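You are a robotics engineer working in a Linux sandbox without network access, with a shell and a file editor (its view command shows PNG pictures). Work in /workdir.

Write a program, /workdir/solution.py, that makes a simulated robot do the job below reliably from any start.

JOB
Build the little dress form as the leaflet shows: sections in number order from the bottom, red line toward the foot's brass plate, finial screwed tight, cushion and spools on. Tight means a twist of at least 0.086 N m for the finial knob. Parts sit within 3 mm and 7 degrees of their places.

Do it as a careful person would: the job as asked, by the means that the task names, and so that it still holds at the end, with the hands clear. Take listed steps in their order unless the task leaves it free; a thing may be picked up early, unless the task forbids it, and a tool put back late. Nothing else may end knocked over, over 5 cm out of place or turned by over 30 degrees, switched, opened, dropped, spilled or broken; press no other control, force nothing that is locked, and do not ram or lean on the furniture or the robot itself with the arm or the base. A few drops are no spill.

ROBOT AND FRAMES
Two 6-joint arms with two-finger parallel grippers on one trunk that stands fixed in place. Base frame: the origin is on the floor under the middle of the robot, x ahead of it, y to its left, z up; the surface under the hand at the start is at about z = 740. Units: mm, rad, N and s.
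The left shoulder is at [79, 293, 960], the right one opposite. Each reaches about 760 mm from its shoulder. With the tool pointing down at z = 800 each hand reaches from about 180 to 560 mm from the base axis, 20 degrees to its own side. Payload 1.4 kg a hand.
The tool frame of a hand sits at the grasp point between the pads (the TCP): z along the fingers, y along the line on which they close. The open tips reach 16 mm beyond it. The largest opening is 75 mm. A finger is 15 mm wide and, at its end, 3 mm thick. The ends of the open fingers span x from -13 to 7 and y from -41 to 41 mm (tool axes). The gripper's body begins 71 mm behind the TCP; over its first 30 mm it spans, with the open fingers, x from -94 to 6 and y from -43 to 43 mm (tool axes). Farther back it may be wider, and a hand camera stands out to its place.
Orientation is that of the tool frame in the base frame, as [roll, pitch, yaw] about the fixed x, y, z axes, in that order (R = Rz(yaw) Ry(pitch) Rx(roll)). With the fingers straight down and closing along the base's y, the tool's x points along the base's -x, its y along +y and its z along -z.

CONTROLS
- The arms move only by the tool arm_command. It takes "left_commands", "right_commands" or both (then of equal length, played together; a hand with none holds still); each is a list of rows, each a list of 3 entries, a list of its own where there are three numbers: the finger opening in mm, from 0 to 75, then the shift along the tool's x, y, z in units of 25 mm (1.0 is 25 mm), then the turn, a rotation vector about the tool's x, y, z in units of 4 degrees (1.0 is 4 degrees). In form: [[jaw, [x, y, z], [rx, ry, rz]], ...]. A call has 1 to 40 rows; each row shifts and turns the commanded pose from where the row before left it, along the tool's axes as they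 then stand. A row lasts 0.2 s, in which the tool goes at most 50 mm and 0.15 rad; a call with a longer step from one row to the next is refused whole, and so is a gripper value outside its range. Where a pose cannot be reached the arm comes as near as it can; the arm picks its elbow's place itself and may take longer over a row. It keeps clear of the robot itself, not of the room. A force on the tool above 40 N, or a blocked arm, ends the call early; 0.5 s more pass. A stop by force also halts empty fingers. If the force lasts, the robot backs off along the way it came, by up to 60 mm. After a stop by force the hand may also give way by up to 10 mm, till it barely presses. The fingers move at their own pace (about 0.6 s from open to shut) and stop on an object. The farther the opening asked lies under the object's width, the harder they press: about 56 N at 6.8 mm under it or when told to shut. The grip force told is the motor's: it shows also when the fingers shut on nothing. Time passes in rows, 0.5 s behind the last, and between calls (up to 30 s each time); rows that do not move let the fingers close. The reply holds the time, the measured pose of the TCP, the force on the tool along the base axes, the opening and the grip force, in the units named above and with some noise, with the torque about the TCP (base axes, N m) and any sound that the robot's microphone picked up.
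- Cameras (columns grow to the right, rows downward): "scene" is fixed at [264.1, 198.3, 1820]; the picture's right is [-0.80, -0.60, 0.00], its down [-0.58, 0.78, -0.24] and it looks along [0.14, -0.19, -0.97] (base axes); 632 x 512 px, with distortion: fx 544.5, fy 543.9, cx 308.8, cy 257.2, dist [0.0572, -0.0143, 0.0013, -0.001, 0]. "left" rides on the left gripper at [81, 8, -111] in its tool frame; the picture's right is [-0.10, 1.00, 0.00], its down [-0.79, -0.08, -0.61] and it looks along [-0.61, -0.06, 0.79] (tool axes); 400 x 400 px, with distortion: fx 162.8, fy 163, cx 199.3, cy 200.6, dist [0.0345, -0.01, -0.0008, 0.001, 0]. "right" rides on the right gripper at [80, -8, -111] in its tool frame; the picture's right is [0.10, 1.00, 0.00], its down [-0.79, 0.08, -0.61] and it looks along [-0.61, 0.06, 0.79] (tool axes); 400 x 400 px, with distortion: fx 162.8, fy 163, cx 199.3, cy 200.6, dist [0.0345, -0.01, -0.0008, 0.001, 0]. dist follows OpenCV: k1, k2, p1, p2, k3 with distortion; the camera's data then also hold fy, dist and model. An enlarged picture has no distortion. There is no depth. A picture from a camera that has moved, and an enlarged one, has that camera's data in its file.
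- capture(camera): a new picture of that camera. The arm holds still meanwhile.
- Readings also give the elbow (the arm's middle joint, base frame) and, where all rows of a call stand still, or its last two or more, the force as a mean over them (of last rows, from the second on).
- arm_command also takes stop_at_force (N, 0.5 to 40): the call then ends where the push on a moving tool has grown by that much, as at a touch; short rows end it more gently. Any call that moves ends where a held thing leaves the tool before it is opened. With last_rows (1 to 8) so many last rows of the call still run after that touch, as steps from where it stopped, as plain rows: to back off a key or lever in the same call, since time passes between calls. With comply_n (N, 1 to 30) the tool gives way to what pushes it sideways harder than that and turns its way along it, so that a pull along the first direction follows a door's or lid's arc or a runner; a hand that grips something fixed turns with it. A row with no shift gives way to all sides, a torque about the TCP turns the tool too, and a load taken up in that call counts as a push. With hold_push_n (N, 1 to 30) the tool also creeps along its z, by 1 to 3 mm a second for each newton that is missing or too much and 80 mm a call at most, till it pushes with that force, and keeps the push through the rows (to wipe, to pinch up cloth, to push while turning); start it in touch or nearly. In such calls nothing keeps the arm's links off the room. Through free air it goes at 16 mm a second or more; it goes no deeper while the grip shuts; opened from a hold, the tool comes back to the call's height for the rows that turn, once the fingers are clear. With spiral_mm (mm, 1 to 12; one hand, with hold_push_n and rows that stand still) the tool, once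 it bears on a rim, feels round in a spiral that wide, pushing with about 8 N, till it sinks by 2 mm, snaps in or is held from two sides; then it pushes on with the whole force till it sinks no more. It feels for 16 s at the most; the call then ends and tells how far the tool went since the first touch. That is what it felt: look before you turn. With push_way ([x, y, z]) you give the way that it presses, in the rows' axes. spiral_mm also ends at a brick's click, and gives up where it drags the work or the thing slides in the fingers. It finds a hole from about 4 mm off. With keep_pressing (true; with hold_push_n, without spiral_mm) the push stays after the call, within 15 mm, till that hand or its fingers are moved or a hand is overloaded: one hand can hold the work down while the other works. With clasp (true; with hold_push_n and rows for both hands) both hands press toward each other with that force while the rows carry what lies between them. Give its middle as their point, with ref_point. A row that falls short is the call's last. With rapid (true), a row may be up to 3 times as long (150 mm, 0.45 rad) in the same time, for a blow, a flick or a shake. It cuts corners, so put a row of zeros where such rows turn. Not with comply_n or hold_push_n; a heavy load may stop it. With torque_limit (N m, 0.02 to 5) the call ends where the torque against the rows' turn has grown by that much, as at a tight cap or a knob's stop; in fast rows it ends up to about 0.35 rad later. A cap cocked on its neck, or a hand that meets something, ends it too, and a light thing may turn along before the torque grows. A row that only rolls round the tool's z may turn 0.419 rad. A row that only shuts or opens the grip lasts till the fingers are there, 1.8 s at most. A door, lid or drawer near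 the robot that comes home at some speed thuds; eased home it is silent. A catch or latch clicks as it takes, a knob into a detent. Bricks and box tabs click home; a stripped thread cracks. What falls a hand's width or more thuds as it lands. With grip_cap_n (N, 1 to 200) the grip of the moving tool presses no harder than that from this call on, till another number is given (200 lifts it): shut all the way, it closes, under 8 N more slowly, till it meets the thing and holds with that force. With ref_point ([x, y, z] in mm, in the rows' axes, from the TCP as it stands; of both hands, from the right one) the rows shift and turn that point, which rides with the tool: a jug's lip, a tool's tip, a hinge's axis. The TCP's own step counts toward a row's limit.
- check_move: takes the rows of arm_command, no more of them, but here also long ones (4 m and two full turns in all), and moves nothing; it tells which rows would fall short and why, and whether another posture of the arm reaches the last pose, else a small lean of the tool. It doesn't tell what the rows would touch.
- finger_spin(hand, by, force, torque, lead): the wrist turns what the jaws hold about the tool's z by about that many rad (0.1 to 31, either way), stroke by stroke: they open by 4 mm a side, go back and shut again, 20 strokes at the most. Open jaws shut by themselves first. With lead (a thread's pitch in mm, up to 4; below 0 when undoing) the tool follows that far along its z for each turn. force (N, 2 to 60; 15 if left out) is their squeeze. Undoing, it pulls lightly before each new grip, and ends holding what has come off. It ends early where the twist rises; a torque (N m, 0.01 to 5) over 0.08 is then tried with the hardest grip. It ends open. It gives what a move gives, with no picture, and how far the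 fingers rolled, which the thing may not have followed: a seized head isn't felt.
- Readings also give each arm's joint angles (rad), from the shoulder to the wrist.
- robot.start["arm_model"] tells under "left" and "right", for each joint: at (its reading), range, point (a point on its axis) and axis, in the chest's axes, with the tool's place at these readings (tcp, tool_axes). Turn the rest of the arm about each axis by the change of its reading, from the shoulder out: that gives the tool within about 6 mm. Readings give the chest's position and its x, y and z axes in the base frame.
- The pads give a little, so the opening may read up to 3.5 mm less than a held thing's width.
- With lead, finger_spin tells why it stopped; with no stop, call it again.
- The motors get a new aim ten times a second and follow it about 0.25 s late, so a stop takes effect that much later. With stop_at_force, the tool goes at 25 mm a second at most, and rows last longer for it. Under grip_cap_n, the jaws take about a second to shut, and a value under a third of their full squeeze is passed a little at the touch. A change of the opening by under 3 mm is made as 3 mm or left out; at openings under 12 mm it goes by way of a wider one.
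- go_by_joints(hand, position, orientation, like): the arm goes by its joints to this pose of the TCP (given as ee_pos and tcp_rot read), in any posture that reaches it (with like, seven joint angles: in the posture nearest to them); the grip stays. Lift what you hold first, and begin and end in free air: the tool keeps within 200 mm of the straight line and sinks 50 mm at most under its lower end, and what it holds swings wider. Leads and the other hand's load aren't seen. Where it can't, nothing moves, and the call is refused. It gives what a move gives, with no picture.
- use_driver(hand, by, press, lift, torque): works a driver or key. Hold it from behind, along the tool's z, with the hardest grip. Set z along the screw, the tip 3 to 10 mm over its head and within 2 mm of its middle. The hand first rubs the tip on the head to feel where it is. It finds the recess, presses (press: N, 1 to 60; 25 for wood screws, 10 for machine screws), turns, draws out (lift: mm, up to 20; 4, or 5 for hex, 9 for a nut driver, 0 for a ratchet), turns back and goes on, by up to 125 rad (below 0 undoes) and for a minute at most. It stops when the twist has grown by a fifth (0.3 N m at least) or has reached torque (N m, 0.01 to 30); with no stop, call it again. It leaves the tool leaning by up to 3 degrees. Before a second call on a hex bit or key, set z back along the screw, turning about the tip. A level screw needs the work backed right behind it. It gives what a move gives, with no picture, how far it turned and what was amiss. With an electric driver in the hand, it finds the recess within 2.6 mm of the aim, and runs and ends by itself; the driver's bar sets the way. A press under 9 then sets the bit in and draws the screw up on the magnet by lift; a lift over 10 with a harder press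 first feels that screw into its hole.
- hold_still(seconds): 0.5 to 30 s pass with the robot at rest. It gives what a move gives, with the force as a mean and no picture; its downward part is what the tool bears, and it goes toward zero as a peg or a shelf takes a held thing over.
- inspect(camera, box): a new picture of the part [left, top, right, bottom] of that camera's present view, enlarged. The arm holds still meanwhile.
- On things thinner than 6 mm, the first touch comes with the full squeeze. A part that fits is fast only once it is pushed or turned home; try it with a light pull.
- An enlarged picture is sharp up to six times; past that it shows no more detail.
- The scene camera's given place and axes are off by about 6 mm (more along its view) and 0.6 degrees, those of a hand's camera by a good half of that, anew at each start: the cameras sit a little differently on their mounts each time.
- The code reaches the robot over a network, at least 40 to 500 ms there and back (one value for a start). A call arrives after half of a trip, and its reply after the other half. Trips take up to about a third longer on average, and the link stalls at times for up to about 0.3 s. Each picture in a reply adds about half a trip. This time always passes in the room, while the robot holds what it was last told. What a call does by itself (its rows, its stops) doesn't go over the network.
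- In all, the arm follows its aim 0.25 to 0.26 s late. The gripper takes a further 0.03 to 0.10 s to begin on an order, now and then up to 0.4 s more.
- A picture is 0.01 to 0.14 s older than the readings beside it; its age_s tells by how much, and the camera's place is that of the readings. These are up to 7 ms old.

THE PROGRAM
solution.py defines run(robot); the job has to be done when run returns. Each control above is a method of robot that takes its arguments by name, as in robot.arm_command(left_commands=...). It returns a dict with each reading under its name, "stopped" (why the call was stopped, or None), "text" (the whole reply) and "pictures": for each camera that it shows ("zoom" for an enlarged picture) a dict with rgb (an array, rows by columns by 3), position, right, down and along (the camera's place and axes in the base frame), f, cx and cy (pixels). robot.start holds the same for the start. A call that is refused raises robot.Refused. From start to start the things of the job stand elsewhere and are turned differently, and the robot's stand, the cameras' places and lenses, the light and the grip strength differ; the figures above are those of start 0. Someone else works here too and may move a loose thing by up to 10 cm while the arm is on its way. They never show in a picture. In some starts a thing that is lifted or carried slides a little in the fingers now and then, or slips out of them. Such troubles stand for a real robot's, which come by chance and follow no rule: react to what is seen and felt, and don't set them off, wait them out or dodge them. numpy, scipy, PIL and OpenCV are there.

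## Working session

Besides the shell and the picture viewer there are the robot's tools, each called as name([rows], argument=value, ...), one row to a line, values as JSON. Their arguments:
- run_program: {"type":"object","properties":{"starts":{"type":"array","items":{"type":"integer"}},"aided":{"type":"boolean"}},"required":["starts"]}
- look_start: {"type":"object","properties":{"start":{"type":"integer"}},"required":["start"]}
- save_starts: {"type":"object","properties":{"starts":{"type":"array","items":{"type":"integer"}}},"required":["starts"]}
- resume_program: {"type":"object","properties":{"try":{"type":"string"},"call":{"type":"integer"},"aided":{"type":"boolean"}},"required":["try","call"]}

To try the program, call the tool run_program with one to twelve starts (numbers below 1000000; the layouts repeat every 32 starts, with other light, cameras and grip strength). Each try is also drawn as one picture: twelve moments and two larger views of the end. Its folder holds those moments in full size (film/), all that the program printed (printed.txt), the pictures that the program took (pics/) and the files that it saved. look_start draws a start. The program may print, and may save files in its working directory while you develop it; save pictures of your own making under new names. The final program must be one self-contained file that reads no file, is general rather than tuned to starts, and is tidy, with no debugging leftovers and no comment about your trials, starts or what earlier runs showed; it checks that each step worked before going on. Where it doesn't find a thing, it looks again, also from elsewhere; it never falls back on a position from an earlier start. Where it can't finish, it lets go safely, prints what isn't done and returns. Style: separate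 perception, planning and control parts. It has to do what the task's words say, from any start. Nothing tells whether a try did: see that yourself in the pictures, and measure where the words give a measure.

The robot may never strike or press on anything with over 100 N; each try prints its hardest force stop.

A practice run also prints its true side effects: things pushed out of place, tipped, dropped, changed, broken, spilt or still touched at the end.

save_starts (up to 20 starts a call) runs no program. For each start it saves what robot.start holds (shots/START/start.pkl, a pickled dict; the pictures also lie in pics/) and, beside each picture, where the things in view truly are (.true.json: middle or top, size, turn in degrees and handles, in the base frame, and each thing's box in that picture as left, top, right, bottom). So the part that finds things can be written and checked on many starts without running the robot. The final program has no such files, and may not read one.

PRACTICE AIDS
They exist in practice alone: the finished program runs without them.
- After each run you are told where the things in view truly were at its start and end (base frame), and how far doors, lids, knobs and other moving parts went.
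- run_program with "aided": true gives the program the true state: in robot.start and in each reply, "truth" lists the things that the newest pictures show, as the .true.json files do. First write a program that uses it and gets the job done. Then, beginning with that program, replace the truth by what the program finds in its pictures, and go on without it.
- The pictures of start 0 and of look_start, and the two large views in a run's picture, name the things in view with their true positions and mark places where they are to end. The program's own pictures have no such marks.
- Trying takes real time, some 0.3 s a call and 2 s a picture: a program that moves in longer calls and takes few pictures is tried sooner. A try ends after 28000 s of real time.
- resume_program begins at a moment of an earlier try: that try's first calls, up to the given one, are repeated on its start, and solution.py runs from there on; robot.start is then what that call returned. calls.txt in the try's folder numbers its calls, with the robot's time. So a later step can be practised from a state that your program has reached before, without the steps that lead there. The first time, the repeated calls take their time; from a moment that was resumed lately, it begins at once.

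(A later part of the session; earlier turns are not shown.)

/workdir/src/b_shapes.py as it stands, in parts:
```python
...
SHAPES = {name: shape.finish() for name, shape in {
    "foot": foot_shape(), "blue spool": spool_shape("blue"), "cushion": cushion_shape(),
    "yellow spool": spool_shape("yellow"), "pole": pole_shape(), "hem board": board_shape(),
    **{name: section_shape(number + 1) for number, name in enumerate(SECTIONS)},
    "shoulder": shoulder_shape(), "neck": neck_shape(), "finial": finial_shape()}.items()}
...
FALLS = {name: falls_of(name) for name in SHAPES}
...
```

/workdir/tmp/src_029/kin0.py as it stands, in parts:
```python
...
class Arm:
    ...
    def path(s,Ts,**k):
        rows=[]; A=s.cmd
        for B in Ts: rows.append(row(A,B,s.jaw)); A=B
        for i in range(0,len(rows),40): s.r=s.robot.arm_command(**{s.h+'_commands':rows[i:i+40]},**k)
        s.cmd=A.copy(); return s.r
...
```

run_program(starts=[0,1,2,3,4,5], aided=true)

```text
start 0: the program ran to its end; ended at 340 s after 226 calls; force stops 0; side effects: none; picture: runs/037_start0/film.png
truly, at the start (base frame, mm): iron foot middle [544.0, 72.0, 763.0], turned -90.0 degrees; pin cushion ring middle [523.0, 288.0, 750.0], turned -89.0 degrees; turned pole middle [451.0, 446.0, 786.0], turned 109.0 degrees; hem board middle [398.0, 20.0, 753.0], turned -178.0 degrees; hem section middle [514.0, -302.0, 754.0], turned -16.0 degrees; hip section middle [393.0, 153.0, 754.0], turned -154.0 degrees; seat section middle [400.0, -126.0, 755.0], turned -91.0 degrees; belly section middle [528.0, 429.0, 754.0], turned 45.0 degrees; waist section middle [370.0, -339.0, 754.0], turned 126.0 degrees; rib section middle [411.0, 285.0, 754.0], turned -62.0 degrees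; bust section middle [666.0, -321.0, 754.0], turned 105.0 degrees; shoulder section middle [494.0, -173.0, 763.0], turned 70.0 degrees; neck piece middle [331.0, -183.0, 749.0], turned -70.0 degrees; short thread spool middle [404.0, -207.0, 756.0], turned -54.0 degrees; short thread spool middle [632.0, -236.0, 756.0], turned -86.0 degrees; finial knob middle [635.0, -25.0, 754.0], turned -107.0 degrees
truly, at the end (base frame, mm): iron foot middle [544.0, 72.0, 763.0], turned -90.0 degrees; pin cushion ring middle [523.0, 288.0, 750.0], turned -89.0 degrees; turned pole middle [400.0, 434.0, 786.0], turned -158.0 degrees; hem board middle [398.0, 20.0, 753.0], turned -178.0 degrees; hem section middle [514.0, -302.0, 754.0], turned -16.0 degrees; hip section middle [393.0, 153.0, 754.0], turned -154.0 degrees; seat section middle [523.0, -444.0, 755.0], turned 175.0 degrees; belly section middle [528.0, 429.0, 754.0], turned 45.0 degrees; waist section middle [370.0, -339.0, 754.0], turned 126.0 degrees; rib section middle [359.0, 278.0, 755.0], turned -58.0 degrees; bust section middle [666.0, -321.0, 754.0], turned 105.0 degrees; shoulder section middle [494.0, -173.0, 763.0], turned 70.0 degrees; neck piece middle [374.0, -431.0, 749.0], turned -139.0 degrees; short thread spool middle [404.0, -207.0, 756.0], turned -54.0 degrees; short thread spool middle [632.0, -236.0, 756.0], turned -86.0 degrees; finial knob middle [635.0, -25.0, 754.0], turned -107.0 degrees

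start 1: the program ran to its end; ended at 1459 s after 1001 calls; force stops 0; side effects: none; picture: runs/037_start1/film.png
truly, at the start (base frame, mm): iron foot middle [609.0, -149.0, 763.0], turned -173.0 degrees; pin cushion ring middle [666.0, 395.0, 750.0], turned -152.0 degrees; turned pole middle [309.0, 117.0, 786.0], turned 61.0 degrees; hem board middle [391.0, 45.0, 753.0], turned 49.0 degrees; hem section middle [485.0, -311.0, 754.0], turned -156.0 degrees; hip section middle [384.0, 262.0, 754.0], turned 8.0 degrees; seat section middle [308.0, -133.0, 754.0], turned 125.0 degrees; belly section middle [589.0, 114.0, 754.0], turned -83.0 degrees; waist section middle [305.0, -264.0, 754.0], turned 180.0 degrees; rib section middle [365.0, 391.0, 754.0], turned 29.0 degrees; bust section middle [427.0, -146.0, 754.0], turned -118.0 degrees; shoulder section middle [551.0, 8.0, 763.0], turned -107.0 degrees; neck piece middle [580.0, 242.0, 749.0], turned 171.0 degrees; short thread spool middle [718.0, -345.0, 756.0], turned -53.0 degrees; short thread spool middle [351.0, -348.0, 756.0], turned -46.0 degrees; finial knob middle [397.0, -51.0, 754.0], turned 73.0 degrees
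truly, at the end (base frame, mm): iron foot middle [609.0, -149.0, 763.0], turned -173.0 degrees; pin cushion ring middle [666.0, 395.0, 750.0], turned -152.0 degrees; turned pole middle [309.0, 117.0, 786.0], turned 61.0 degrees; hem board middle [391.0, 45.0, 753.0], turned 49.0 degrees; hem section middle [485.0, -311.0, 755.0], turned -156.0 degrees; hip section middle [384.0, 262.0, 754.0], turned 8.0 degrees; seat section middle [308.0, -133.0, 754.0], turned 125.0 degrees; belly section middle [589.0, 114.0, 755.0], turned -83.0 degrees; waist section middle [305.0, -264.0, 754.0], turned 180.0 degrees; rib section middle [365.0, 391.0, 754.0], turned 29.0 degrees; bust section middle [427.0, -146.0, 754.0], turned -118.0 degrees; shoulder section middle [460.0, 447.0, 763.0], turned -110.0 degrees; neck piece middle [580.0, 242.0, 749.0], turned 171.0 degrees; short thread spool middle [644.0, -384.0, 756.0], turned -60.0 degrees; short thread spool middle [351.0, -348.0, 756.0], turned -46.0 degrees; finial knob middle [521.0, -400.0, 751.0], turned 30.0 degrees
Setback: the shoulder isn't in the hand as it should be
Setback: can't find: finial
Setback: can't find: finial
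Setback: can't find: finial
Setback: can't find: finial
Setback: can't find: finial
Setback: can't find: finial
Setback: can't find: finial

start 2: the program ran to its end; ended at 440 s after 263 calls; force stops 0; side effects: none; picture: runs/037_start2/film.png
truly, at the start (base frame, mm): iron foot middle [502.0, 49.0, 763.0], turned -92.0 degrees; pin cushion ring middle [592.0, 213.0, 750.0], turned -11.0 degrees; turned pole middle [693.0, 352.0, 786.0], turned -66.0 degrees; hem board middle [363.0, 18.0, 753.0], turned -152.0 degrees; hem section middle [444.0, -265.0, 754.0], turned 130.0 degrees; hip section middle [322.0, 343.0, 754.0], turned -48.0 degrees; seat section middle [338.0, -155.0, 754.0], turned 174.0 degrees; belly section middle [623.0, 90.0, 754.0], turned 70.0 degrees; waist section middle [312.0, -351.0, 754.0], turned 151.0 degrees; rib section middle [556.0, 418.0, 755.0], turned 70.0 degrees; bust section middle [622.0, -190.0, 754.0], turned -89.0 degrees; shoulder section middle [431.0, 277.0, 763.0], turned 110.0 degrees; neck piece middle [390.0, -86.0, 749.0], turned -100.0 degrees; short thread spool middle [551.0, -252.0, 756.0], turned 49.0 degrees; short thread spool middle [737.0, -183.0, 756.0], turned -64.0 degrees; finial knob middle [350.0, -243.0, 754.0], turned -60.0 degrees
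truly, at the end (base frame, mm): iron foot middle [502.0, 49.0, 763.0], turned -92.0 degrees; pin cushion ring middle [592.0, 213.0, 750.0], turned -11.0 degrees; turned pole middle [450.0, 458.0, 786.0], turned -44.0 degrees; hem board middle [696.0, -331.0, 753.0], turned -150.0 degrees; hem section middle [444.0, -265.0, 754.0], turned 130.0 degrees; hip section middle [322.0, 343.0, 754.0], turned -48.0 degrees; seat section middle [338.0, -155.0, 754.0], turned 174.0 degrees; belly section middle [623.0, 90.0, 754.0], turned 70.0 degrees; waist section middle [312.0, -351.0, 754.0], turned 151.0 degrees; rib section middle [561.0, 420.0, 755.0], turned 78.0 degrees; bust section middle [622.0, -190.0, 754.0], turned -89.0 degrees; shoulder section middle [431.0, 277.0, 763.0], turned 110.0 degrees; neck piece middle [390.0, -86.0, 749.0], turned -100.0 degrees; short thread spool middle [551.0, -252.0, 756.0], turned 49.0 degrees; short thread spool middle [537.0, -346.0, 756.0], turned -54.0 degrees; finial knob middle [350.0, -243.0, 754.0], turned -60.0 degrees

start 3: the program ran to its end; ended at 1086 s after 974 calls; force stops 0; side effects: none; picture: runs/037_start3/film.png
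truly, at the start (base frame, mm): iron foot middle [473.0, -121.0, 763.0], turned -87.0 degrees; pin cushion ring middle [590.0, -11.0, 750.0], turned -105.0 degrees; turned pole middle [739.0, 58.0, 786.0], turned -126.0 degrees; hem board middle [403.0, -332.0, 753.0], turned 91.0 degrees; hem section middle [366.0, -479.0, 754.0], turned -23.0 degrees; hip section middle [311.0, 114.0, 754.0], turned -38.0 degrees; seat section middle [334.0, -80.0, 755.0], turned 131.0 degrees; belly section middle [710.0, 131.0, 754.0], turned -136.0 degrees; waist section middle [750.0, -506.0, 754.0], turned 40.0 degrees; rib section middle [477.0, 243.0, 754.0], turned -160.0 degrees; bust section middle [321.0, -269.0, 754.0], turned 82.0 degrees; shoulder section middle [473.0, 70.0, 763.0], turned -38.0 degrees; neck piece middle [591.0, -153.0, 749.0], turned -49.0 degrees; short thread spool middle [475.0, -415.0, 756.0], turned -46.0 degrees; short thread spool middle [524.0, -502.0, 756.0], turned -40.0 degrees; finial knob middle [603.0, -307.0, 754.0], turned -12.0 degrees
truly, at the end (base frame, mm): iron foot middle [473.0, -121.0, 763.0], turned -87.0 degrees; pin cushion ring middle [590.0, -11.0, 750.0], turned -105.0 degrees; turned pole middle [739.0, 58.0, 786.0], turned -126.0 degrees; hem board middle [403.0, -332.0, 753.0], turned 91.0 degrees; hem section middle [366.0, -479.0, 754.0], turned -23.0 degrees; hip section middle [311.0, 114.0, 754.0], turned -38.0 degrees; seat section middle [334.0, -80.0, 755.0], turned 131.0 degrees; belly section middle [710.0, 131.0, 754.0], turned -136.0 degrees; waist section middle [750.0, -506.0, 754.0], turned 40.0 degrees; rib section middle [588.0, 303.0, 753.0], turned -117.0 degrees; bust section middle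 [321.0, -269.0, 754.0], turned 82.0 degrees; shoulder section middle [473.0, 70.0, 763.0], turned -38.0 degrees; neck piece middle [591.0, -153.0, 749.0], turned -49.0 degrees; short thread spool middle [475.0, -415.0, 756.0], turned -46.0 degrees; short thread spool middle [524.0, -502.0, 756.0], turned -40.0 degrees; finial knob middle [487.0, -322.0, 754.0], turned 37.0 degrees
Setback: can't find: section 6
Setback: can't find: section 6
Setback: can't find: section 6
Setback: can't find: section 6
Setback: can't find: section 6
Setback: can't find: section 6
Setback: can't find: section 6
Setback: can't find: section 6

start 4: the program ran to its end; ended at 241 s after 188 calls; force stops 0; side effects: none; picture: runs/037_start4/film.png
truly, at the start (base frame, mm): iron foot middle [496.0, -53.0, 763.0], turned -90.0 degrees; pin cushion ring middle [607.0, 116.0, 750.0], turned 28.0 degrees; turned pole middle [281.0, 185.0, 786.0], turned 132.0 degrees; hem board middle [360.0, -90.0, 753.0], turned 150.0 degrees; hem section middle [318.0, -449.0, 754.0], turned -45.0 degrees; hip section middle [272.0, 112.0, 754.0], turned -10.0 degrees; seat section middle [341.0, -322.0, 755.0], turned 10.0 degrees; belly section middle [426.0, 251.0, 754.0], turned -43.0 degrees; waist section middle [263.0, -53.0, 754.0], turned -100.0 degrees; rib section middle [311.0, 263.0, 754.0], turned -80.0 degrees; bust section middle [451.0, -262.0, 754.0], turned -125.0 degrees; shoulder section middle [497.0, 105.0, 763.0], turned -40.0 degrees; neck piece middle [631.0, -250.0, 749.0], turned 51.0 degrees; short thread spool middle [438.0, -373.0, 756.0], turned -44.0 degrees; short thread spool middle [569.0, -437.0, 756.0], turned 176.0 degrees; finial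 knob middle [330.0, -237.0, 754.0], turned -110.0 degrees
truly, at the end (base frame, mm): iron foot middle [496.0, -53.0, 763.0], turned -90.0 degrees; pin cushion ring middle [607.0, 116.0, 750.0], turned 28.0 degrees; turned pole middle [281.0, 185.0, 786.0], turned 132.0 degrees; hem board middle [360.0, -90.0, 753.0], turned 150.0 degrees; hem section middle [400.0, -467.0, 755.0], turned -142.0 degrees; hip section middle [272.0, 112.0, 754.0], turned -10.0 degrees; seat section middle [341.0, -322.0, 755.0], turned 10.0 degrees; belly section middle [426.0, 251.0, 754.0], turned -43.0 degrees; waist section middle [263.0, -53.0, 754.0], turned -100.0 degrees; rib section middle [311.0, 263.0, 754.0], turned -80.0 degrees; bust section middle [451.0, -262.0, 754.0], turned -125.0 degrees; shoulder section middle [430.0, 107.0, 763.0], turned -42.0 degrees; neck piece middle [541.0, -253.0, 749.0], turned -12.0 degrees; short thread spool middle [438.0, -373.0, 756.0], turned -44.0 degrees; short thread spool middle [569.0, -437.0, 756.0], turned 176.0 degrees; finial knob middle [330.0, -237.0, 754.0], turned -110.0 degrees
Setback: the shoulder isn't where it was

start 5: the program ran to its end; ended at 357 s after 238 calls; force stops 0; side effects: none; picture: runs/037_start5/film.png
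truly, at the start (base frame, mm): iron foot middle [500.0, -123.0, 763.0], turned -90.0 degrees; pin cushion ring middle [573.0, 22.0, 750.0], turned 150.0 degrees; turned pole middle [473.0, 283.0, 786.0], turned -158.0 degrees; hem board middle [352.0, -123.0, 753.0], turned -101.0 degrees; hem section middle [454.0, -504.0, 754.0], turned 16.0 degrees; hip section middle [347.0, 39.0, 754.0], turned 131.0 degrees; seat section middle [341.0, -309.0, 754.0], turned 146.0 degrees; belly section middle [438.0, 173.0, 754.0], turned 15.0 degrees; waist section middle [353.0, -510.0, 755.0], turned -105.0 degrees; rib section middle [331.0, 193.0, 754.0], turned 51.0 degrees; bust section middle [440.0, -315.0, 754.0], turned -90.0 degrees; shoulder section middle [463.0, 58.0, 763.0], turned -121.0 degrees; neck piece middle [597.0, -167.0, 749.0], turned 170.0 degrees; short thread spool middle [621.0, -98.0, 756.0], turned -53.0 degrees; short thread spool middle [514.0, -289.0, 756.0], turned 150.0 degrees; finial knob middle [659.0, -434.0, 754.0], turned -129.0 degrees
truly, at the end (base frame, mm): iron foot middle [500.0, -123.0, 763.0], turned -90.0 degrees; pin cushion ring middle [573.0, 22.0, 750.0], turned 150.0 degrees; turned pole middle [336.0, 324.0, 786.0], turned 147.0 degrees; hem board middle [352.0, -123.0, 753.0], turned -101.0 degrees; hem section middle [454.0, -504.0, 754.0], turned 16.0 degrees; hip section middle [347.0, 39.0, 754.0], turned 131.0 degrees; seat section middle [341.0, -309.0, 754.0], turned 146.0 degrees; belly section middle [437.0, 172.0, 755.0], turned 14.0 degrees; waist section middle [393.0, -590.0, 754.0], turned 87.0 degrees; rib section middle [331.0, 193.0, 754.0], turned 51.0 degrees; bust section middle [440.0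, -315.0, 754.0], turned -90.0 degrees; shoulder section middle [463.0, 58.0, 763.0], turned -121.0 degrees; neck piece middle [597.0, -167.0, 749.0], turned 170.0 degrees; short thread spool middle [621.0, -98.0, 756.0], turned -53.0 degrees; short thread spool middle [514.0, -289.0, 756.0], turned 150.0 degrees; finial knob middle [547.0, -395.0, 754.0], turned -121.0 degrees
```

```bash
cd /workdir; for s in 0 1 2 3 4 5; do echo "== $s"; grep -h "RESULT\|STATE\|DROP \|SETBACK\|CRASH" runs/037_start$s/log.txt | cut -c1-200 | head -24; done
```

```text
== 0
[c129 p61 t178] DROP pole 0.86 [458.5 479.3 940.6] 
[c133 p62 t182] STATE pole [([398.0, 354.0, 752.0], -97.0, 90)] False 
[c137 p64 t188] STATE pole [([398.0, 354.0, 752.0], -97.0, 90)] (array([396.3, 360.1, 753.1]), 90.54498280979993) 
[c161 p74 t228] STATE section 6 [([359.0, 278.0, 755.0], -58.0, 0)] False 
[c165 p76 t234] RESULT pole [([400.0, 434.0, 786.0], -158.0, 0)] True 
[c182 p80 t272] DROP section 3 0.89 [ 489.5 -425.8  858.9] 
[c186 p81 t276] STATE section 3 [([523.0, -444.0, 755.0], 175.0, 0)] False 
[c204 p90 t300] RESULT section 3 [([523.0, -444.0, 755.0], 175.0, 0)] True 
[c219 p94 t331] DROP neck 0.32 [ 393.3 -438.4  931.3] 
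[c224 p96 t335] RESULT neck [([374.0, -431.0, 749.0], -139.0, 0)] True 
== 1
[c122 p54 t177] DROP blue spool 0.66 [ 594.  -370.6  903.9] 
[c126 p55 t182] STATE blue spool [([644.0, -384.0, 756.0], -60.0, 0), ([351.0, -348.0, 756.0], -46.0, 0)] False 
[c142 p62 t204] RESULT blue spool [([644.0, -384.0, 756.0], -60.0, 0), ([351.0, -348.0, 756.0], -46.0, 0)] True 
[c163 p66 t248] DROP shoulder 0.83 [522.1 215.1 953.9] 
[c167 p67 t252] STATE shoulder [([619.0, 175.0, 754.0], -150.0, 119)] False 
[c203 p88 t295] STATE shoulder [([619.0, 175.0, 754.0], -150.0, 119)] (array([620.1, 179.2, 751.8]), 117.6404239652767) 
[c225 p96 t338] STATE shoulder [([486.0, 171.0, 754.0], 177.0, 119)] False 
[c248 p108 t366] STATE shoulder [([486.0, 171.0, 754.0], 177.0, 119)] (array([484. , 175. , 752.9]), 119.47208750660275) 
[c267 p114 t406] SETBACK the shoulder isn't in the hand as it should be 
[c280 p119 t426] STATE shoulder [([460.0, 447.0, 763.0], -110.0, 0)] False 
[c291 p124 t442] RESULT shoulder [([460.0, 447.0, 763.0], -110.0, 0)] True 
[c307 p128 t477] DROP finial 0.92 [ 413.6 -265.3  901.2] 
[c312 p129 t484] STATE finial [([459.0, -264.0, 751.0], -158.0, 113)] False 
[c323 p134 t500] STATE finial [([459.0, -264.0, 751.0], -158.0, 113)] (array([ 458.6, -261.8,  751.7]), 113.69348397286414) 
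[c344 p142 t536] STATE finial [([479.0, -442.0, 751.0], 130.0, 113)] (array([ 478.9, -441. ,  752.2]), 113.27579362080729) 
[c366 p149 t579] STATE finial [([521.0, -400.0, 751.0], 30.0, 113)] False 
[c459 p192 t703] SETBACK can't find: finial 
[c461 p193 t705] STATE finial [([521.0, -400.0, 751.0], 30.0, 113)] False 
[c549 p231 t827] SETBACK can't find: finial 
[c551 p232 t829] STATE finial [([521.0, -400.0, 751.0], 30.0, 113)] False 
[c637 p268 t951] SETBACK can't find: finial 
[c639 p269 t953] STATE finial [([521.0, -400.0, 751.0], 30.0, 113)] False 
[c728 p308 t1076] SETBACK can't find: finial 
[c730 p309 t1078] STATE finial [([521.0, -400.0, 751.0], 30.0, 113)] False 
== 2
[c119 p54 t177] DROP hem board 0.84 [ 451.7 -394.3  883.7] 
[c123 p55 t181] STATE hem board [([696.0, -331.0, 753.0], -150.0, 0)] False 
[c130 p58 t191] RESULT hem board [([696.0, -331.0, 753.0], -150.0, 0)] True 
[c149 p62 t228] DROP pole 0.55 [400.3 413.1 867.8] 
[c154 p64 t232] STATE pole [([519.0, 386.0, 752.0], -123.0, 90)] (array([511.5, 389.2, 752.3]), 90.14288343985123) 
[c176 p72 t273] STATE pole [([449.0, 458.0, 752.0], 12.0, 90)] (array([440.8, 460.5, 752. ]), 90.17001822587996) 
[c201 p80 t324] STATE pole [([443.0, 464.0, 752.0], 113.0, 90)] False 
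[c211 p86 t335] STATE pole [([443.0, 464.0, 752.0], 113.0, 90)] (array([435. , 467.3, 752.9]), 88.25864052429317) 
[c231 p93 t374] RESULT pole [([450.0, 458.0, 786.0], -44.0, 0)] True 
[c255 p97 t428] DROP yellow spool 0.57 [ 522.1 -347.7  920.3] 
[c261 p99 t434] RESULT yellow spool [([551.0, -252.0, 756.0], 49.0, 0), ([537.0, -346.0, 756.0], -54.0, 0)] True 
== 3
[c133 p64 t155] DROP finial 0.88 [ 535.2 -294.6  869.5] 
[c137 p65 t159] STATE finial [([505.0, -322.0, 751.0], -61.0, 113)] False 
[c209 p101 t238] STATE finial [([505.0, -322.0, 751.0], -61.0, 113)] (array([ 513.9, -319.1,  752.6]), 121.28819326833482) 
[c236 p108 t292] STATE finial [([487.0, -322.0, 754.0], 37.0, 0)] False 
[c240 p110 t297] RESULT finial [([487.0, -322.0, 754.0], 37.0, 0)] True 
[c256 p114 t330] DROP section 6 0.89 [452.5 252.1 904.6] 
[c268 p123 t334] STATE section 6 [([588.0, 303.0, 753.0], -117.0, 166)] False 
[c353 p166 t429] SETBACK can't find: section 6 
[c355 p167 t431] STATE section 6 [([588.0, 303.0, 753.0], -117.0, 166)] False 
[c442 p211 t522] SETBACK can't find: section 6 
[c444 p212 t524] STATE section 6 [([588.0, 303.0, 753.0], -117.0, 166)] False 
[c531 p256 t615] SETBACK can't find: section 6 
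[c533 p257 t617] STATE section 6 [([588.0, 303.0, 753.0], -117.0, 166)] False 
[c619 p300 t707] SETBACK can't find: section 6 
[c622 p302 t709] STATE section 6 [([588.0, 303.0, 753.0], -117.0, 166)] False 
[c707 p345 t800] SETBACK can't find: section 6 
[c709 p346 t801] STATE section 6 [([588.0, 303.0, 753.0], -117.0, 166)] False 
[c795 p390 t893] SETBACK can't find: section 6 
[c798 p392 t894] STATE section 6 [([588.0, 303.0, 753.0], -117.0, 166)] False 
[c883 p435 t987] SETBACK can't find: section 6 
[c885 p436 t988] STATE section 6 [([588.0, 303.0, 753.0], -117.0, 166)] False 
[c970 p479 t1078] SETBACK can't find: section 6 
[c972 p480 t1080] STATE section 6 [([588.0, 303.0, 753.0], -117.0, 166)] False 
[c972 p480 t1080] RESULT section 6 [([588.0, 303.0, 753.0], -117.0, 166)] False 
== 4
[c113 p57 t128] SETBACK the shoulder isn't where it was 
[c132 p62 t163] DROP neck 0.55 [ 550.  -254.4  858.5] 
[c139 p64 t170] STATE shoulder [([430.0, 107.0, 763.0], -42.0, 0)] False 
[c167 p76 t202] RESULT neck [([541.0, -253.0, 749.0], -12.0, 0)] True 
[c181 p80 t230] DROP section 1 0.61 [ 383.9 -489.3  884.5] 
[c186 p82 t234] RESULT section 1 [([400.0, -467.0, 755.0], -142.0, 0)] True 
== 5
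[c128 p64 t171] DROP section 5 0.89 [ 343.2 -591.4  930.3] 
[c133 p66 t175] RESULT section 5 [([393.0, -590.0, 754.0], 87.0, 0)] True 
[c150 p70 t203] DROP pole 0.39 [412.5 295.8 879.1] 
[c155 p72 t207] STATE pole [([463.0, 210.0, 752.0], -114.0, 90)] (array([464.7, 206.6, 753. ]), 90.17155344424371) 
[c175 p80 t241] STATE pole [([495.0, 285.0, 752.0], 168.0, 90)] (array([499.5, 280.6, 752.7]), 90.10461198350714) 
[c195 p87 t283] RESULT pole [([336.0, 324.0, 786.0], 147.0, 0)] True 
[c214 p91 t324] DROP finial 0.82 [ 531.2 -401.4  898.7] 
[c218 p92 t329] STATE finial [([547.0, -395.0, 754.0], -121.0, 0)] False 
[c236 p101 t352] RESULT finial [([547.0, -395.0, 754.0], -121.0, 0)] True 
```

```bash
cd /workdir; grep -n "identify\|GONE" runs/037_start1/log.txt | sed -n '/c34[4-9]\|c3[5-9][0-9]\|c4[0-9][0-9]/p' | cut -c1-220 | head -30; echo; grep -n "identify\|GONE" runs/037_start3/log.txt | awk -F'[c ]' '$2>130' | cut -c1-220 | head -50; cat tmp/last.py tmp/ov.py | head -60
```

```text
486:[c344 p142 t536] identify [ 477.5 -437.5  750. ] 12.701736 finial 0.96 r1.00 | finial 0.30 r0.64 | finial 0.09 r1.00 
512:[c371 p151 t585] identify [ 520.  -397.5  750. ] 11.882582 finial 0.24 r1.00 | finial 0.24 r0.83 | finial 0.09 r1.00 
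513:[c372 p152 t585] identify [ 472.5 -545.   750. ] 35.631397 pole 0.11 r0.89 | pole 0.11 r0.89 | pole 0.10 r0.89 | hem board 0.06 r1.00 
514:[c373 p153 t585] identify [ 440.  -547.5  750. ] 35.636513 hem board 0.08 r1.00 | pole 0.08 r0.68 | hem board 0.07 r1.00 | pole 0.06 r0.68 
515:[c374 p154 t585] identify [ 405.  -547.5  750. ] 35.324387 hem board 0.13 r1.00 | hem board 0.13 r1.00 
520:[c379 p156 t593] identify [567.5 310.  750. ] 32.866375 finial 0.21 r0.64 | section 6 0.15 r0.93 | section 4 0.13 r0.71 | section 5 0.12 r1.00 
521:[c380 p157 t593] identify [ 775. -140.  750.] 47.265392 foot 0.10 r1.00 | foot 0.10 r1.00 
525:[c385 p159 t601] identify [ 527.5 -397.5  750. ] 9.073128 finial 0.24 r0.60 | finial 0.20 r1.00 | finial 0.12 r0.60 
550:[c399 p164 t621] identify [ 755. -155.  750.] 34.8804 shoulder 0.10 r0.65 | shoulder 0.08 r0.65 | foot 0.08 r1.00 | foot 0.04 r1.00 
570:[c409 p168 t635] identify [765. 115. 750.] 52.996777 section 4 0.09 r0.59 | section 4 0.08 r0.59 | section 3 0.08 r0.68 | section 3 0.07 r0.68 
575:[c415 p170 t645] identify [385. 550. 750.] 6.6341467 [] 
576:[c416 p171 t645] identify [462.5 557.5 750. ] 6.807504 [] 
577:[c417 p172 t645] identify [537.5 542.5 750. ] 7.47504 [] 
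586:[c421 p174 t651] identify [385. 550. 750.] 6.688646 [] 
587:[c422 p175 t651] identify [570. 310. 750.] 30.514668 section 3 0.15 r0.56 | section 5 0.15 r0.87 | section 6 0.14 r1.00 | section 5 0.14 r0.87 
588:[c423 p176 t651] identify [460.  557.5 750. ] 6.9158053 [] 
589:[c424 p177 t651] identify [537.5 542.5 750. ] 7.1221642 [] 
590:[c425 p178 t651] identify [410.  657.5 750. ] 38.782654 section 1 0.21 r0.90 | section 4 0.16 r0.62 | section 5 0.16 r0.85 | section 3 0.16 r0.62 
591:[c426 p179 t651] identify [527.5 657.5 750. ] 39.409958 hem board 0.13 r1.00 | hem board 0.12 r1.00 
595:[c431 p181 t660] identify [570.  312.5 750. ] 29.234203 section 2 0.19 r0.58 | section 6 0.17 r0.97 | section 5 0.13 r1.00 | section 3 0.13 r0.56 
599:[c436 p183 t666] identify [402.5 657.5 750. ] 37.745277 section 1 0.18 r0.91 | section 1 0.16 r0.91 | hem board 0.14 r0.85 | section 5 0.14 r0.82 
606:[c441 p185 t674] identify [760.  202.5 750. ] 47.420544 section 3 0.23 r0.65 | section 2 0.23 r0.58 | neck 0.19 r0.61 | section 3 0.18 r0.65 
619:[c449 p188 t688] identify [777.5 -87.5 750. ] 53.94149 foot 0.12 r1.00 | foot 0.07 r1.00 
634:[c456 p191 t698] identify [770.  192.5 750. ] 56.30903 section 4 0.14 r0.62 | section 3 0.14 r0.75 | section 2 0.13 r0.71 | section 3 0.13 r0.75 
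656:[c465 p195 t708] identify [570. 315. 750.] 30.949219 section 6 0.18 r1.00 | section 5 0.14 r0.98 | section 3 0.12 r0.67 | section 5 0.11 r0.98 
666:[c469 p197 t713] identify [567.5 315.  750. ] 32.149353 section 3 0.15 r0.58 | section 5 0.14 r0.90 | section 7 0.14 r0.56 | section 4 0.13 r0.67 
667:[c470 p198 t713] identify [535.  542.5 750. ] 6.5932755 [] 
668:[c471 p199 t713] identify [770.  192.5 750. ] 55.606037 shoulder 0.14 r1.00 | section 4 0.12 r0.62 | section 2 0.12 r0.68 | shoulder 0.11 r1.00 
673:[c475 p201 t720] identify [385. 550. 750.] 6.861258 [] 
674:[c476 p202 t720] identify [460.  557.5 750. ] 6.734665 [] 

186:[c141 p67 t165] identify [ 520.  -317.5  750. ] 11.69879 finial 0.28 r0.90 | finial 0.22 r1.00 | finial 0.15 r0.90 
187:[c142 p68 t165] identify [577.5 107.5 750. ] 35.39588 section 6 0.15 r1.00 | hem board 0.15 r0.59 | section 6 0.13 r1.00 | section 5 0.12 r0.87 
195:[c147 p70 t170] identify [ 520.  -317.5  750. ] 9.063892 finial 0.26 r0.61 | finial 0.16 r1.00 | finial 0.10 r0.61 
196:[c148 p71 t170] identify [772.5 -40.  750. ] 49.88537 neck 0.14 r0.72 | shoulder 0.14 r1.00 | section 2 0.13 r0.63 | section 3 0.12 r0.64 
207:[c157 p74 t182] identify [580. 110. 750.] 31.564672 hem board 0.16 r0.60 | section 6 0.14 r1.00 | section 5 0.12 r0.88 | section 5 0.12 r0.88 
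208:[c158 p75 t182] identify [755. -45. 750.] 37.85262 section 3 0.17 r0.68 | section 2 0.16 r0.65 | section 3 0.15 r0.68 | shoulder 0.12 r1.00 
209:[c159 p76 t182] identify [545.  342.5 750. ] 7.405468 [] 
216:[c164 p78 t189] identify [ 787.5 -342.5  750. ] 55.281124 foot 0.11 r1.00 | foot 0.06 r1.00 
243:[c179 p83 t211] identify [395.  347.5 750. ] 7.7541537 [] 
244:[c180 p84 t211] identify [505. 625. 750.] 64.23999 cushion 0.23 r1.00 
245:[c181 p85 t211] identify [577.5 115.  750. ] 34.113895 section 6 0.16 r1.00 | section 6 0.15 r1.00 | hem board 0.15 r0.64 | section 3 0.14 r0.70 
252:[c185 p87 t216] identify [395.  347.5 750. ] 7.329073 [] 
253:[c186 p88 t216] identify [470.  357.5 750. ] 7.637372 [] 
254:[c187 p89 t216] identify [427.5 462.5 750. ] 38.310627 section 5 0.19 r0.75 | section 2 0.16 r0.70 | hem board 0.15 r0.64 | section 3 0.15 r0.74 
255:[c188 p90 t216] identify [490.  462.5 750. ] 39.037643 section 3 0.19 r0.73 | section 7 0.17 r0.95 | section 6 0.16 r0.98 | section 2 0.14 r0.82 
256:[c189 p91 t216] identify [545. 340. 750.] 8.619441 [] 
262:[c195 p93 t224] identify [545. 340. 750.] 7.164462 [] 
263:[c196 p94 t224] identify [540. 460. 750.] 37.206516 section 5 0.17 r0.61 | hem board 0.17 r1.00 | hem board 0.16 r1.00 | section 5 0.15 r0.61 
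264:[c197 p95 t224] identify [580. 115. 750.] 32.418972 section 3 0.15 r0.60 | section 5 0.13 r0.98 | section 4 0.12 r0.62 | section 3 0.12 r0.60 
265:[c198 p96 t224] identify [780. -75. 750.] 61.805077 section 3 0.08 r0.73 | foot 0.08 r0.62 | section 4 0.08 r0.59 | section 2 0.07 r0.68 
266:[c203 p98 t231] identify [477.5 462.5 750. ] 35.837505 section 6 0.20 r1.00 | section 5 0.18 r0.94 | section 3 0.17 r0.74 | section 2 0.17 r0.80 
267:[c204 p99 t231] identify [540.  462.5 750. ] 35.640984 section 1 0.25 r0.80 | section 5 0.25 r0.76 | section 7 0.22 r0.76 | hem board 0.20 r1.00 
275:[c209 p101 t238] identify [ 517.5 -320.   750. ] 14.460464 finial 0.46 r1.00 | finial 0.21 r0.63 | finial 0.13 r1.00 
320:[c240 p110 t297] identify [ 497.5 -322.5  750. ] 12.351805 finial 0.89 r1.00 | finial 0.62 r0.87 | finial 0.06 r0.87 
355:[c261 p116 t334] identify [397.5 347.5 750. ] 6.8557487 [] 
356:[c262 p117 t334] identify [472.5 357.5 750. ] 7.196613 [] 
357:[c263 p118 t334] identify [415. 460. 750.] 36.324425 section 4 0.23 r0.78 | section 5 0.21 r0.95 | section 3 0.19 r0.73 | section 1 0.18 r0.96 
358:[c264 p119 t334] identify [557.5 370.  750. ] 7.946985 foot 0.27 r1.00 | foot 0.26 r1.00 
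359:[c265 p120 t334] identify [485. 460. 750.] 37.611507 section 1 0.20 r0.65 | section 6 0.18 r0.71 | section 7 0.18 r0.60 | hem board 0.17 r0.97 
360:[c266 p121 t334] identify [602.5 307.5 750. ] 32.651867 shoulder 0.32 r0.60 | section 6 0.30 r0.65 | section 4 0.30 r0.92 | section 3 0.26 r1.00 
361:[c267 p122 t334] identify [545. 460. 750.] 36.39871 hem board 0.17 r1.00 | pole 0.11 r0.90 | pole 0.11 r0.90 | hem board 0.11 r1.00 
362:[c268 p123 t334] identify [785.  497.5 750. ] 60.381607 section 6 0.08 r1.00 | section 6 0.06 r0.97 | section 6 0.04 r0.97 | section 6 0.03 r1.00 
367:[c272 p125 t342] identify [417.5 460.  750. ] 35.539047 section 6 0.21 r0.96 | section 2 0.20 r0.69 | section 1 0.16 r0.81 | section 3 0.14 r0.67 
368:[c273 p126 t342] identify [442.5 462.5 750. ] 35.539047 section 1 0.16 r1.00 | section 7 0.15 r0.82 | section 6 0.15 r0.72 | section 5 0.14 r0.62 
369:[c274 p127 t342] identify [395.  347.5 750. ] 7.2768955 [] 
370:[c275 p128 t342] identify [467.5 460.  750. ] 35.539047 section 6 0.24 r0.59 | section 3 0.20 r0.60 | section 2 0.17 r0.84 | hem board 0.16 r0.78 
371:[c276 p129 t342] identify [492.5 462.5 750. ] 35.539047 section 6 0.19 r0.70 | section 7 0.16 r0.81 | hem board 0.15 r0.88 | hem board 0.15 r0.88 
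372:[c277 p130 t342] identify [472.5 355.  750. ] 7.3886786 [] 
373:[c278 p131 t342] identify [517.5 460.  750. ] 35.539047 section 6 0.26 r0.70 | section 5 0.24 r0.69 | section 6 0.20 r0.82 | section 6 0.18 r0.82 
374:[c279 p132 t342] identify [557.5 367.5 750. ] 7.798242 shoulder 0.07 r1.00 | shoulder 0.06 r1.00 
375:[c280 p133 t342] identify [602.5 302.5 750. ] 34.9039 section 7 0.28 r0.65 | shoulder 0.28 r0.68 | section 4 0.25 r1.00 | shoulder 0.21 r0.68 
385:[c284 p135 t350] identify [410. 460. 750.] 35.700535 section 5 0.16 r1.00 | section 1 0.16 r0.87 | section 6 0.14 r0.95 | section 4 0.13 r0.75 
386:[c285 p136 t350] identify [395.  347.5 750. ] 7.3786864 [] 
387:[c286 p137 t350] identify [470. 355. 750.] 7.76627 [] 
388:[c287 p138 t350] identify [540.  462.5 750. ] 35.69049 section 6 0.24 r0.62 | hem board 0.20 r0.91 | section 3 0.19 r0.59 | section 2 0.17 r0.73 
389:[c288 p139 t350] identify [555.  367.5 750. ] 8.428321 section 7 0.08 r1.00 | section 7 0.05 r1.00 
390:[c289 p140 t350] identify [560. 640. 750.] 51.80436 cushion 0.32 r1.00 
391:[c290 p141 t350] identify [600.  302.5 750. ] 34.858067 shoulder 0.28 r0.70 | section 3 0.23 r0.93 | section 3 0.21 r0.93 | section 5 0.20 r0.86 
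394:[c294 p143 t357] identify [515.  627.5 750. ] 65.06228 cushion 0.26 r1.00 
395:[c295 p144 t357] identify [577.5 115.  750. ] 34.022022 section 7 0.16 r0.69 | section 6 0.15 r0.84 | section 6 0.15 r1.00 | section 4 0.12 r0.66 
import sys,glob,cv2,numpy as np
# last.py out run:first:count ...   (picture indices as in the log's p-number; negative = from the end)
ims=[]
for a in sys.argv[1:]:
    run,i,n=a.split(':'); i=int(i); n=int(n)
    d=glob.glob('/workdir/runs/'+run.replace('/','_start'))[0]
    fs=sorted([f for f in glob.glob(d+'/pics/*.png') if not f.split('/')[-1].startswith('000_')],key=lambda f:int(f.split('/')[-1].split('_')[0]))
    i=len(fs)+i if i<0 else i-1
    for k in range(i,min(i+n,len(fs))):
        im=cv2.resize(cv2.imread(fs[k]),(380,380),interpolation=cv2.INTER_AREA); im=(255*(im/255.)**0.75).astype(np.uint8); cv2.putText(im,'%s p%d'%(run,k+1),(4,16),0,0.55,(0,255,255),2); ims.append(im)
cols=min(len(ims),4 if len(ims)!=6 else 3)
while len(ims)%cols: ims.append(np.zeros_like(ims[0]))
cv2.imwrite('/workdir/tmp/o.png',np.vstack([np.hstack(ims[i:i+cols]) for i in range(0,len(ims),cols)]))
import sys,glob,cv2,pickle,numpy as np
# ov.py run/start:pic[:name] ...  overlay of the fitted outlines (green good, red off, blue weak)
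ims=[]
for a in sys.argv[1:]:
    run,i,*nm=a.split(':'); i=int(i)
    d=glob.glob('/workdir/runs/'+run.replace('/','_start'))[0]
    fs=sorted([f for f in glob.glob(d+'/pics/*.png') if not f.split('/')[-1].startswith('000_')],key=lambda f:int(f.split('/')[-1].split('_')[0]))
    im=cv2.imread(fs[i-1]); s=500/im.shape[1]; im=cv2.resize(im,None,fx=s,fy=s,interpolation=cv2.INTER_CUBIC); im=(255*(im/255.)**0.75).astype(np.uint8)
    seen=set()
    for p,kind,name,px,e,st in pickle.load(open(d+'/log_marks.pkl','rb')):
        if p==i and (not nm or nm[0] in name) and name not in seen:
            seen.add(name)
            for (u,v),ee,ss in zip(px.astype(float),e,st): cv2.circle(im,(int((u+.5)*s),int((v+.5)*s)),1,(255,80,0) if ss<.25 else (0,255,0) if abs(ee)<1.4 else (0,0,255),-1)
    cv2.putText(im,'%s p%d'%(run,i),(4,16),0,0.55,(0,255,255),2); ims.append(im[:500,:500])
cols=min(len(ims),3)
while len(ims)%cols: ims.append(np.zeros_like(ims[0]))
cv2.imwrite('/workdir/tmp/o.png',np.vstack([np.hstack(ims[i:i+cols]) for i in range(0,len(ims),cols)]))
```

```bash
cd /workdir; python3 tmp/ov.py 037/1:142 037/1:151 037/1:159 037/3:67 037/3:121 037/3:133
```

```text
(no output)
```

View /workdir/tmp/o.png

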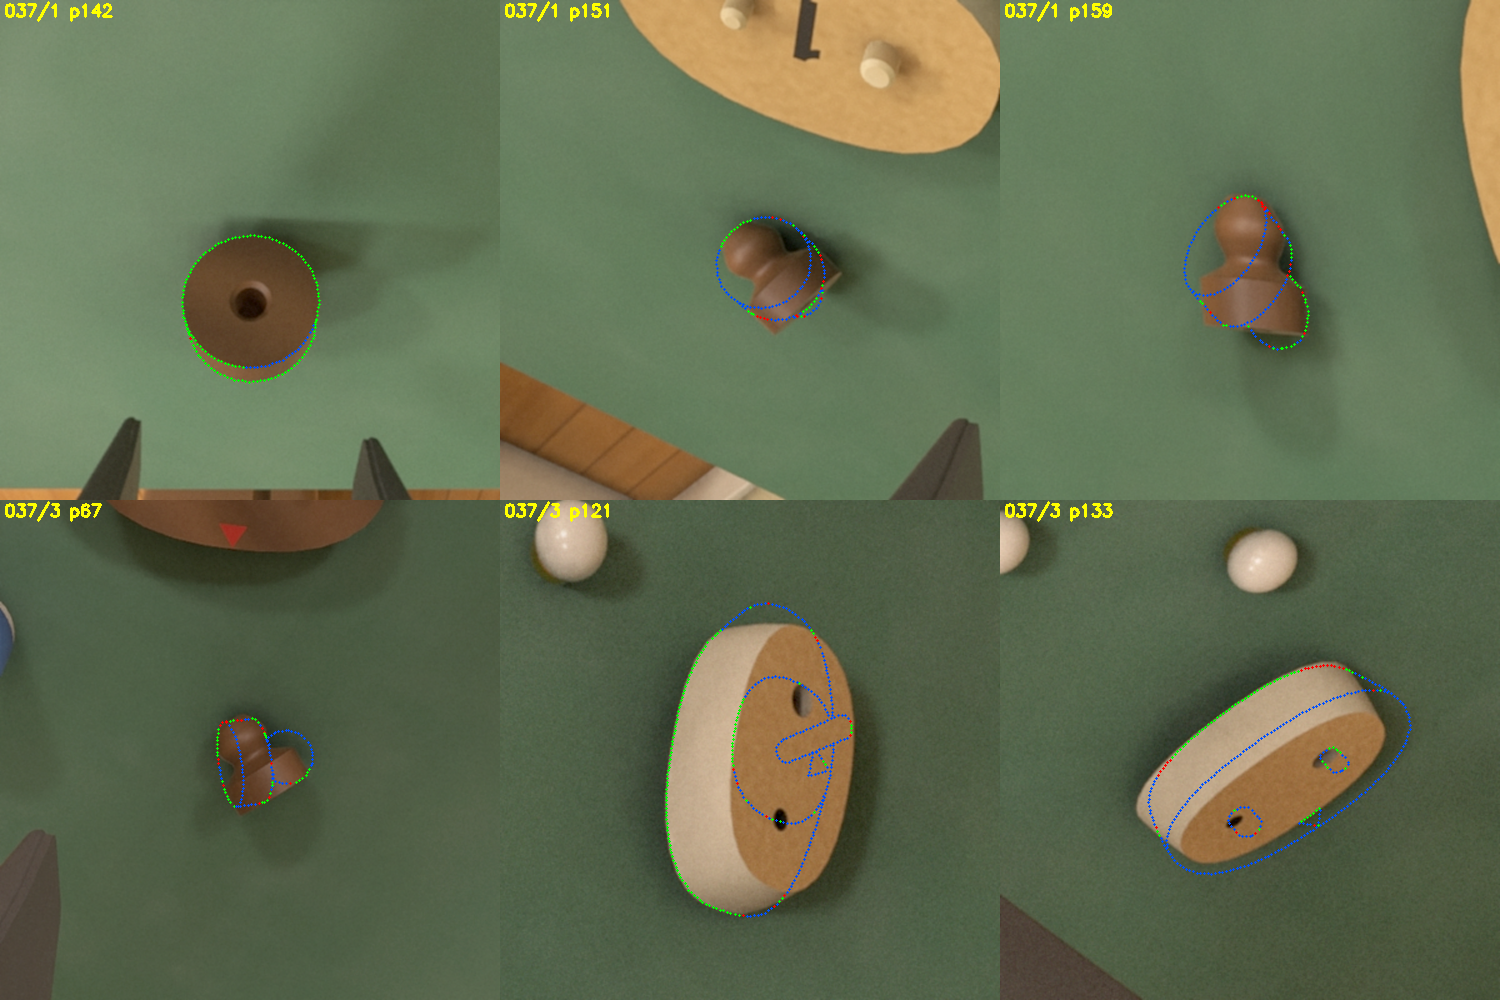

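```bash
cd /workdir; cat tmp/replay.py; ls runs/037_start1/ | head -40; ls runs/037_start1/pics | sed -n 300,306p; python3 - <<'EOF'
import sys; sys.path.insert(0,'src')
from b_shapes import *
import cv2,glob
print(cv2.imread(sorted(glob.glob('runs/037_start1/pics/*zoom*.png'))[5]).shape)
for n in SHAPES: print(n,[round(math.degrees(math.atan2(T[2,1],T[2,2]))) for T in FALLS[n]])
EOF
python3 tmp/ov.py 037/1:88 037/1:108 037/1:114 037/1:90 037/1:113 037/1:110
```

```text
"""offline replay of a recorded try from a checkpoint:  from replay import *; job,r=load('024/10',380,src)"""
import sys,os,glob,pickle,numpy as np,cv2
class Done(BaseException): pass
class Stub:
    class Refused(Exception): pass
    def __init__(s,d,call,stop=10**9):
        s.L=pickle.load(open(d+'/log.pkl','rb')); s.i=call; s.stop=stop
        s.fs=sorted([f for f in glob.glob(d+'/pics/*.png') if not f.split('/')[-1].startswith('000_')],key=lambda f:int(f.split('/')[-1].split('_')[0]))
        s.p=sum(1 for n,k,r in s.L[1:call+1] if r.get('pictures'))
        s.start=pickle.load(open('/workdir/shots/0/start.pkl','rb'))
        for c,p in s.L[0][2]['pictures'].items(): s.start['pictures'][c].update({k:v for k,v in p.items() if k!='rgb'})
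        s.start.update({k:v for k,v in s.L[0][2].items() if k!='pictures'})
    def __getattr__(s,name):
        if name.startswith('__'): raise AttributeError(name)
        def call(**k):
            s.i+=1
            if s.i>=len(s.L) or s.i>s.stop: raise Done('end')
            n,kk,r=s.L[s.i]
            if n!=name: raise Done('diverged at %d: %s vs %s'%(s.i,n,name))
            if r.get('pictures'):
                for c in r['pictures']: r['pictures'][c]['rgb']=cv2.imread(s.fs[s.p])[:,:,::-1].copy()
                s.p+=1
            return r
        return call
def load(run,call,src='/workdir/src',stop=10**9,quiet=False):
    sys.path.insert(0,src)
    import z_dev as Z
    d='/workdir/runs/'+run.replace('/','_start')
    cks=sorted(f for f in glob.glob(d+'/ck_*') if int(f.split('ck_')[1][:4])<=call)
    n=int(cks[-1].split('ck_')[1][:4]) if cks else 0
    stub=Stub(d,n,stop); r=Z.Dev(stub); r.n=n; r.pic=stub.p
    Z.DEV.update(robot=r,out=open('/dev/null','w') if quiet else sys.stdout)
    for m in list(sys.modules.values()):
        if (getattr(m,'__file__','') or '').startswith(src) and hasattr(m,'note'): m.note=Z._note
    job=Z.DEV['job']=Z.Job(r)
    if cks: Z.restore(job,cks[-1])
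    return job,r,Z
def go(job,survey=False):
    try:
        if survey: job.survey()
        job.work()
    except Done as e: print('DONE',e)
calls.txt
ck_0126_find_bluespool.pkl
ck_0167_find_shoulder.pkl
ck_0203_stage_shoulder.pkl
ck_0225_find_shoulder.pkl
ck_0248_stage_shoulder.pkl
ck_0280_find_shoulder.pkl
ck_0312_find_finial.pkl
ck_0323_stage_finial.pkl
ck_0344_stage_finial.pkl
ck_0366_find_finial.pkl
ck_0461_find_finial.pkl
ck_0551_find_finial.pkl
ck_0639_find_finial.pkl
ck_0730_find_finial.pkl
ck_0820_find_finial.pkl
ck_0909_find_finial.pkl
ck_0999_find_finial.pkl
film
film.png
log.pkl
log.txt
log_marks.pkl
pics
printed.txt
solution.py
321_left.png
325_left.json
325_left.png
328_left.json
328_left.png
329_zoom.json
329_zoom.png
(400, 400, 3)
foot []
blue spool [90]
cushion []
yellow spool [90]
pole [90]
hem board [90, 180, -165, -90]
section 1 [90, -165, -84]
section 2 [93, -165, -96]
section 3 [96, 162, -159, -105]
section 4 [96, 159, 180, -156, -102]
section 5 [81, 162, -159, -84]
section 6 [168, -84]
section 7 [162, -90]
shoulder [117, -120]
neck [99, 180]
finial [114]
```

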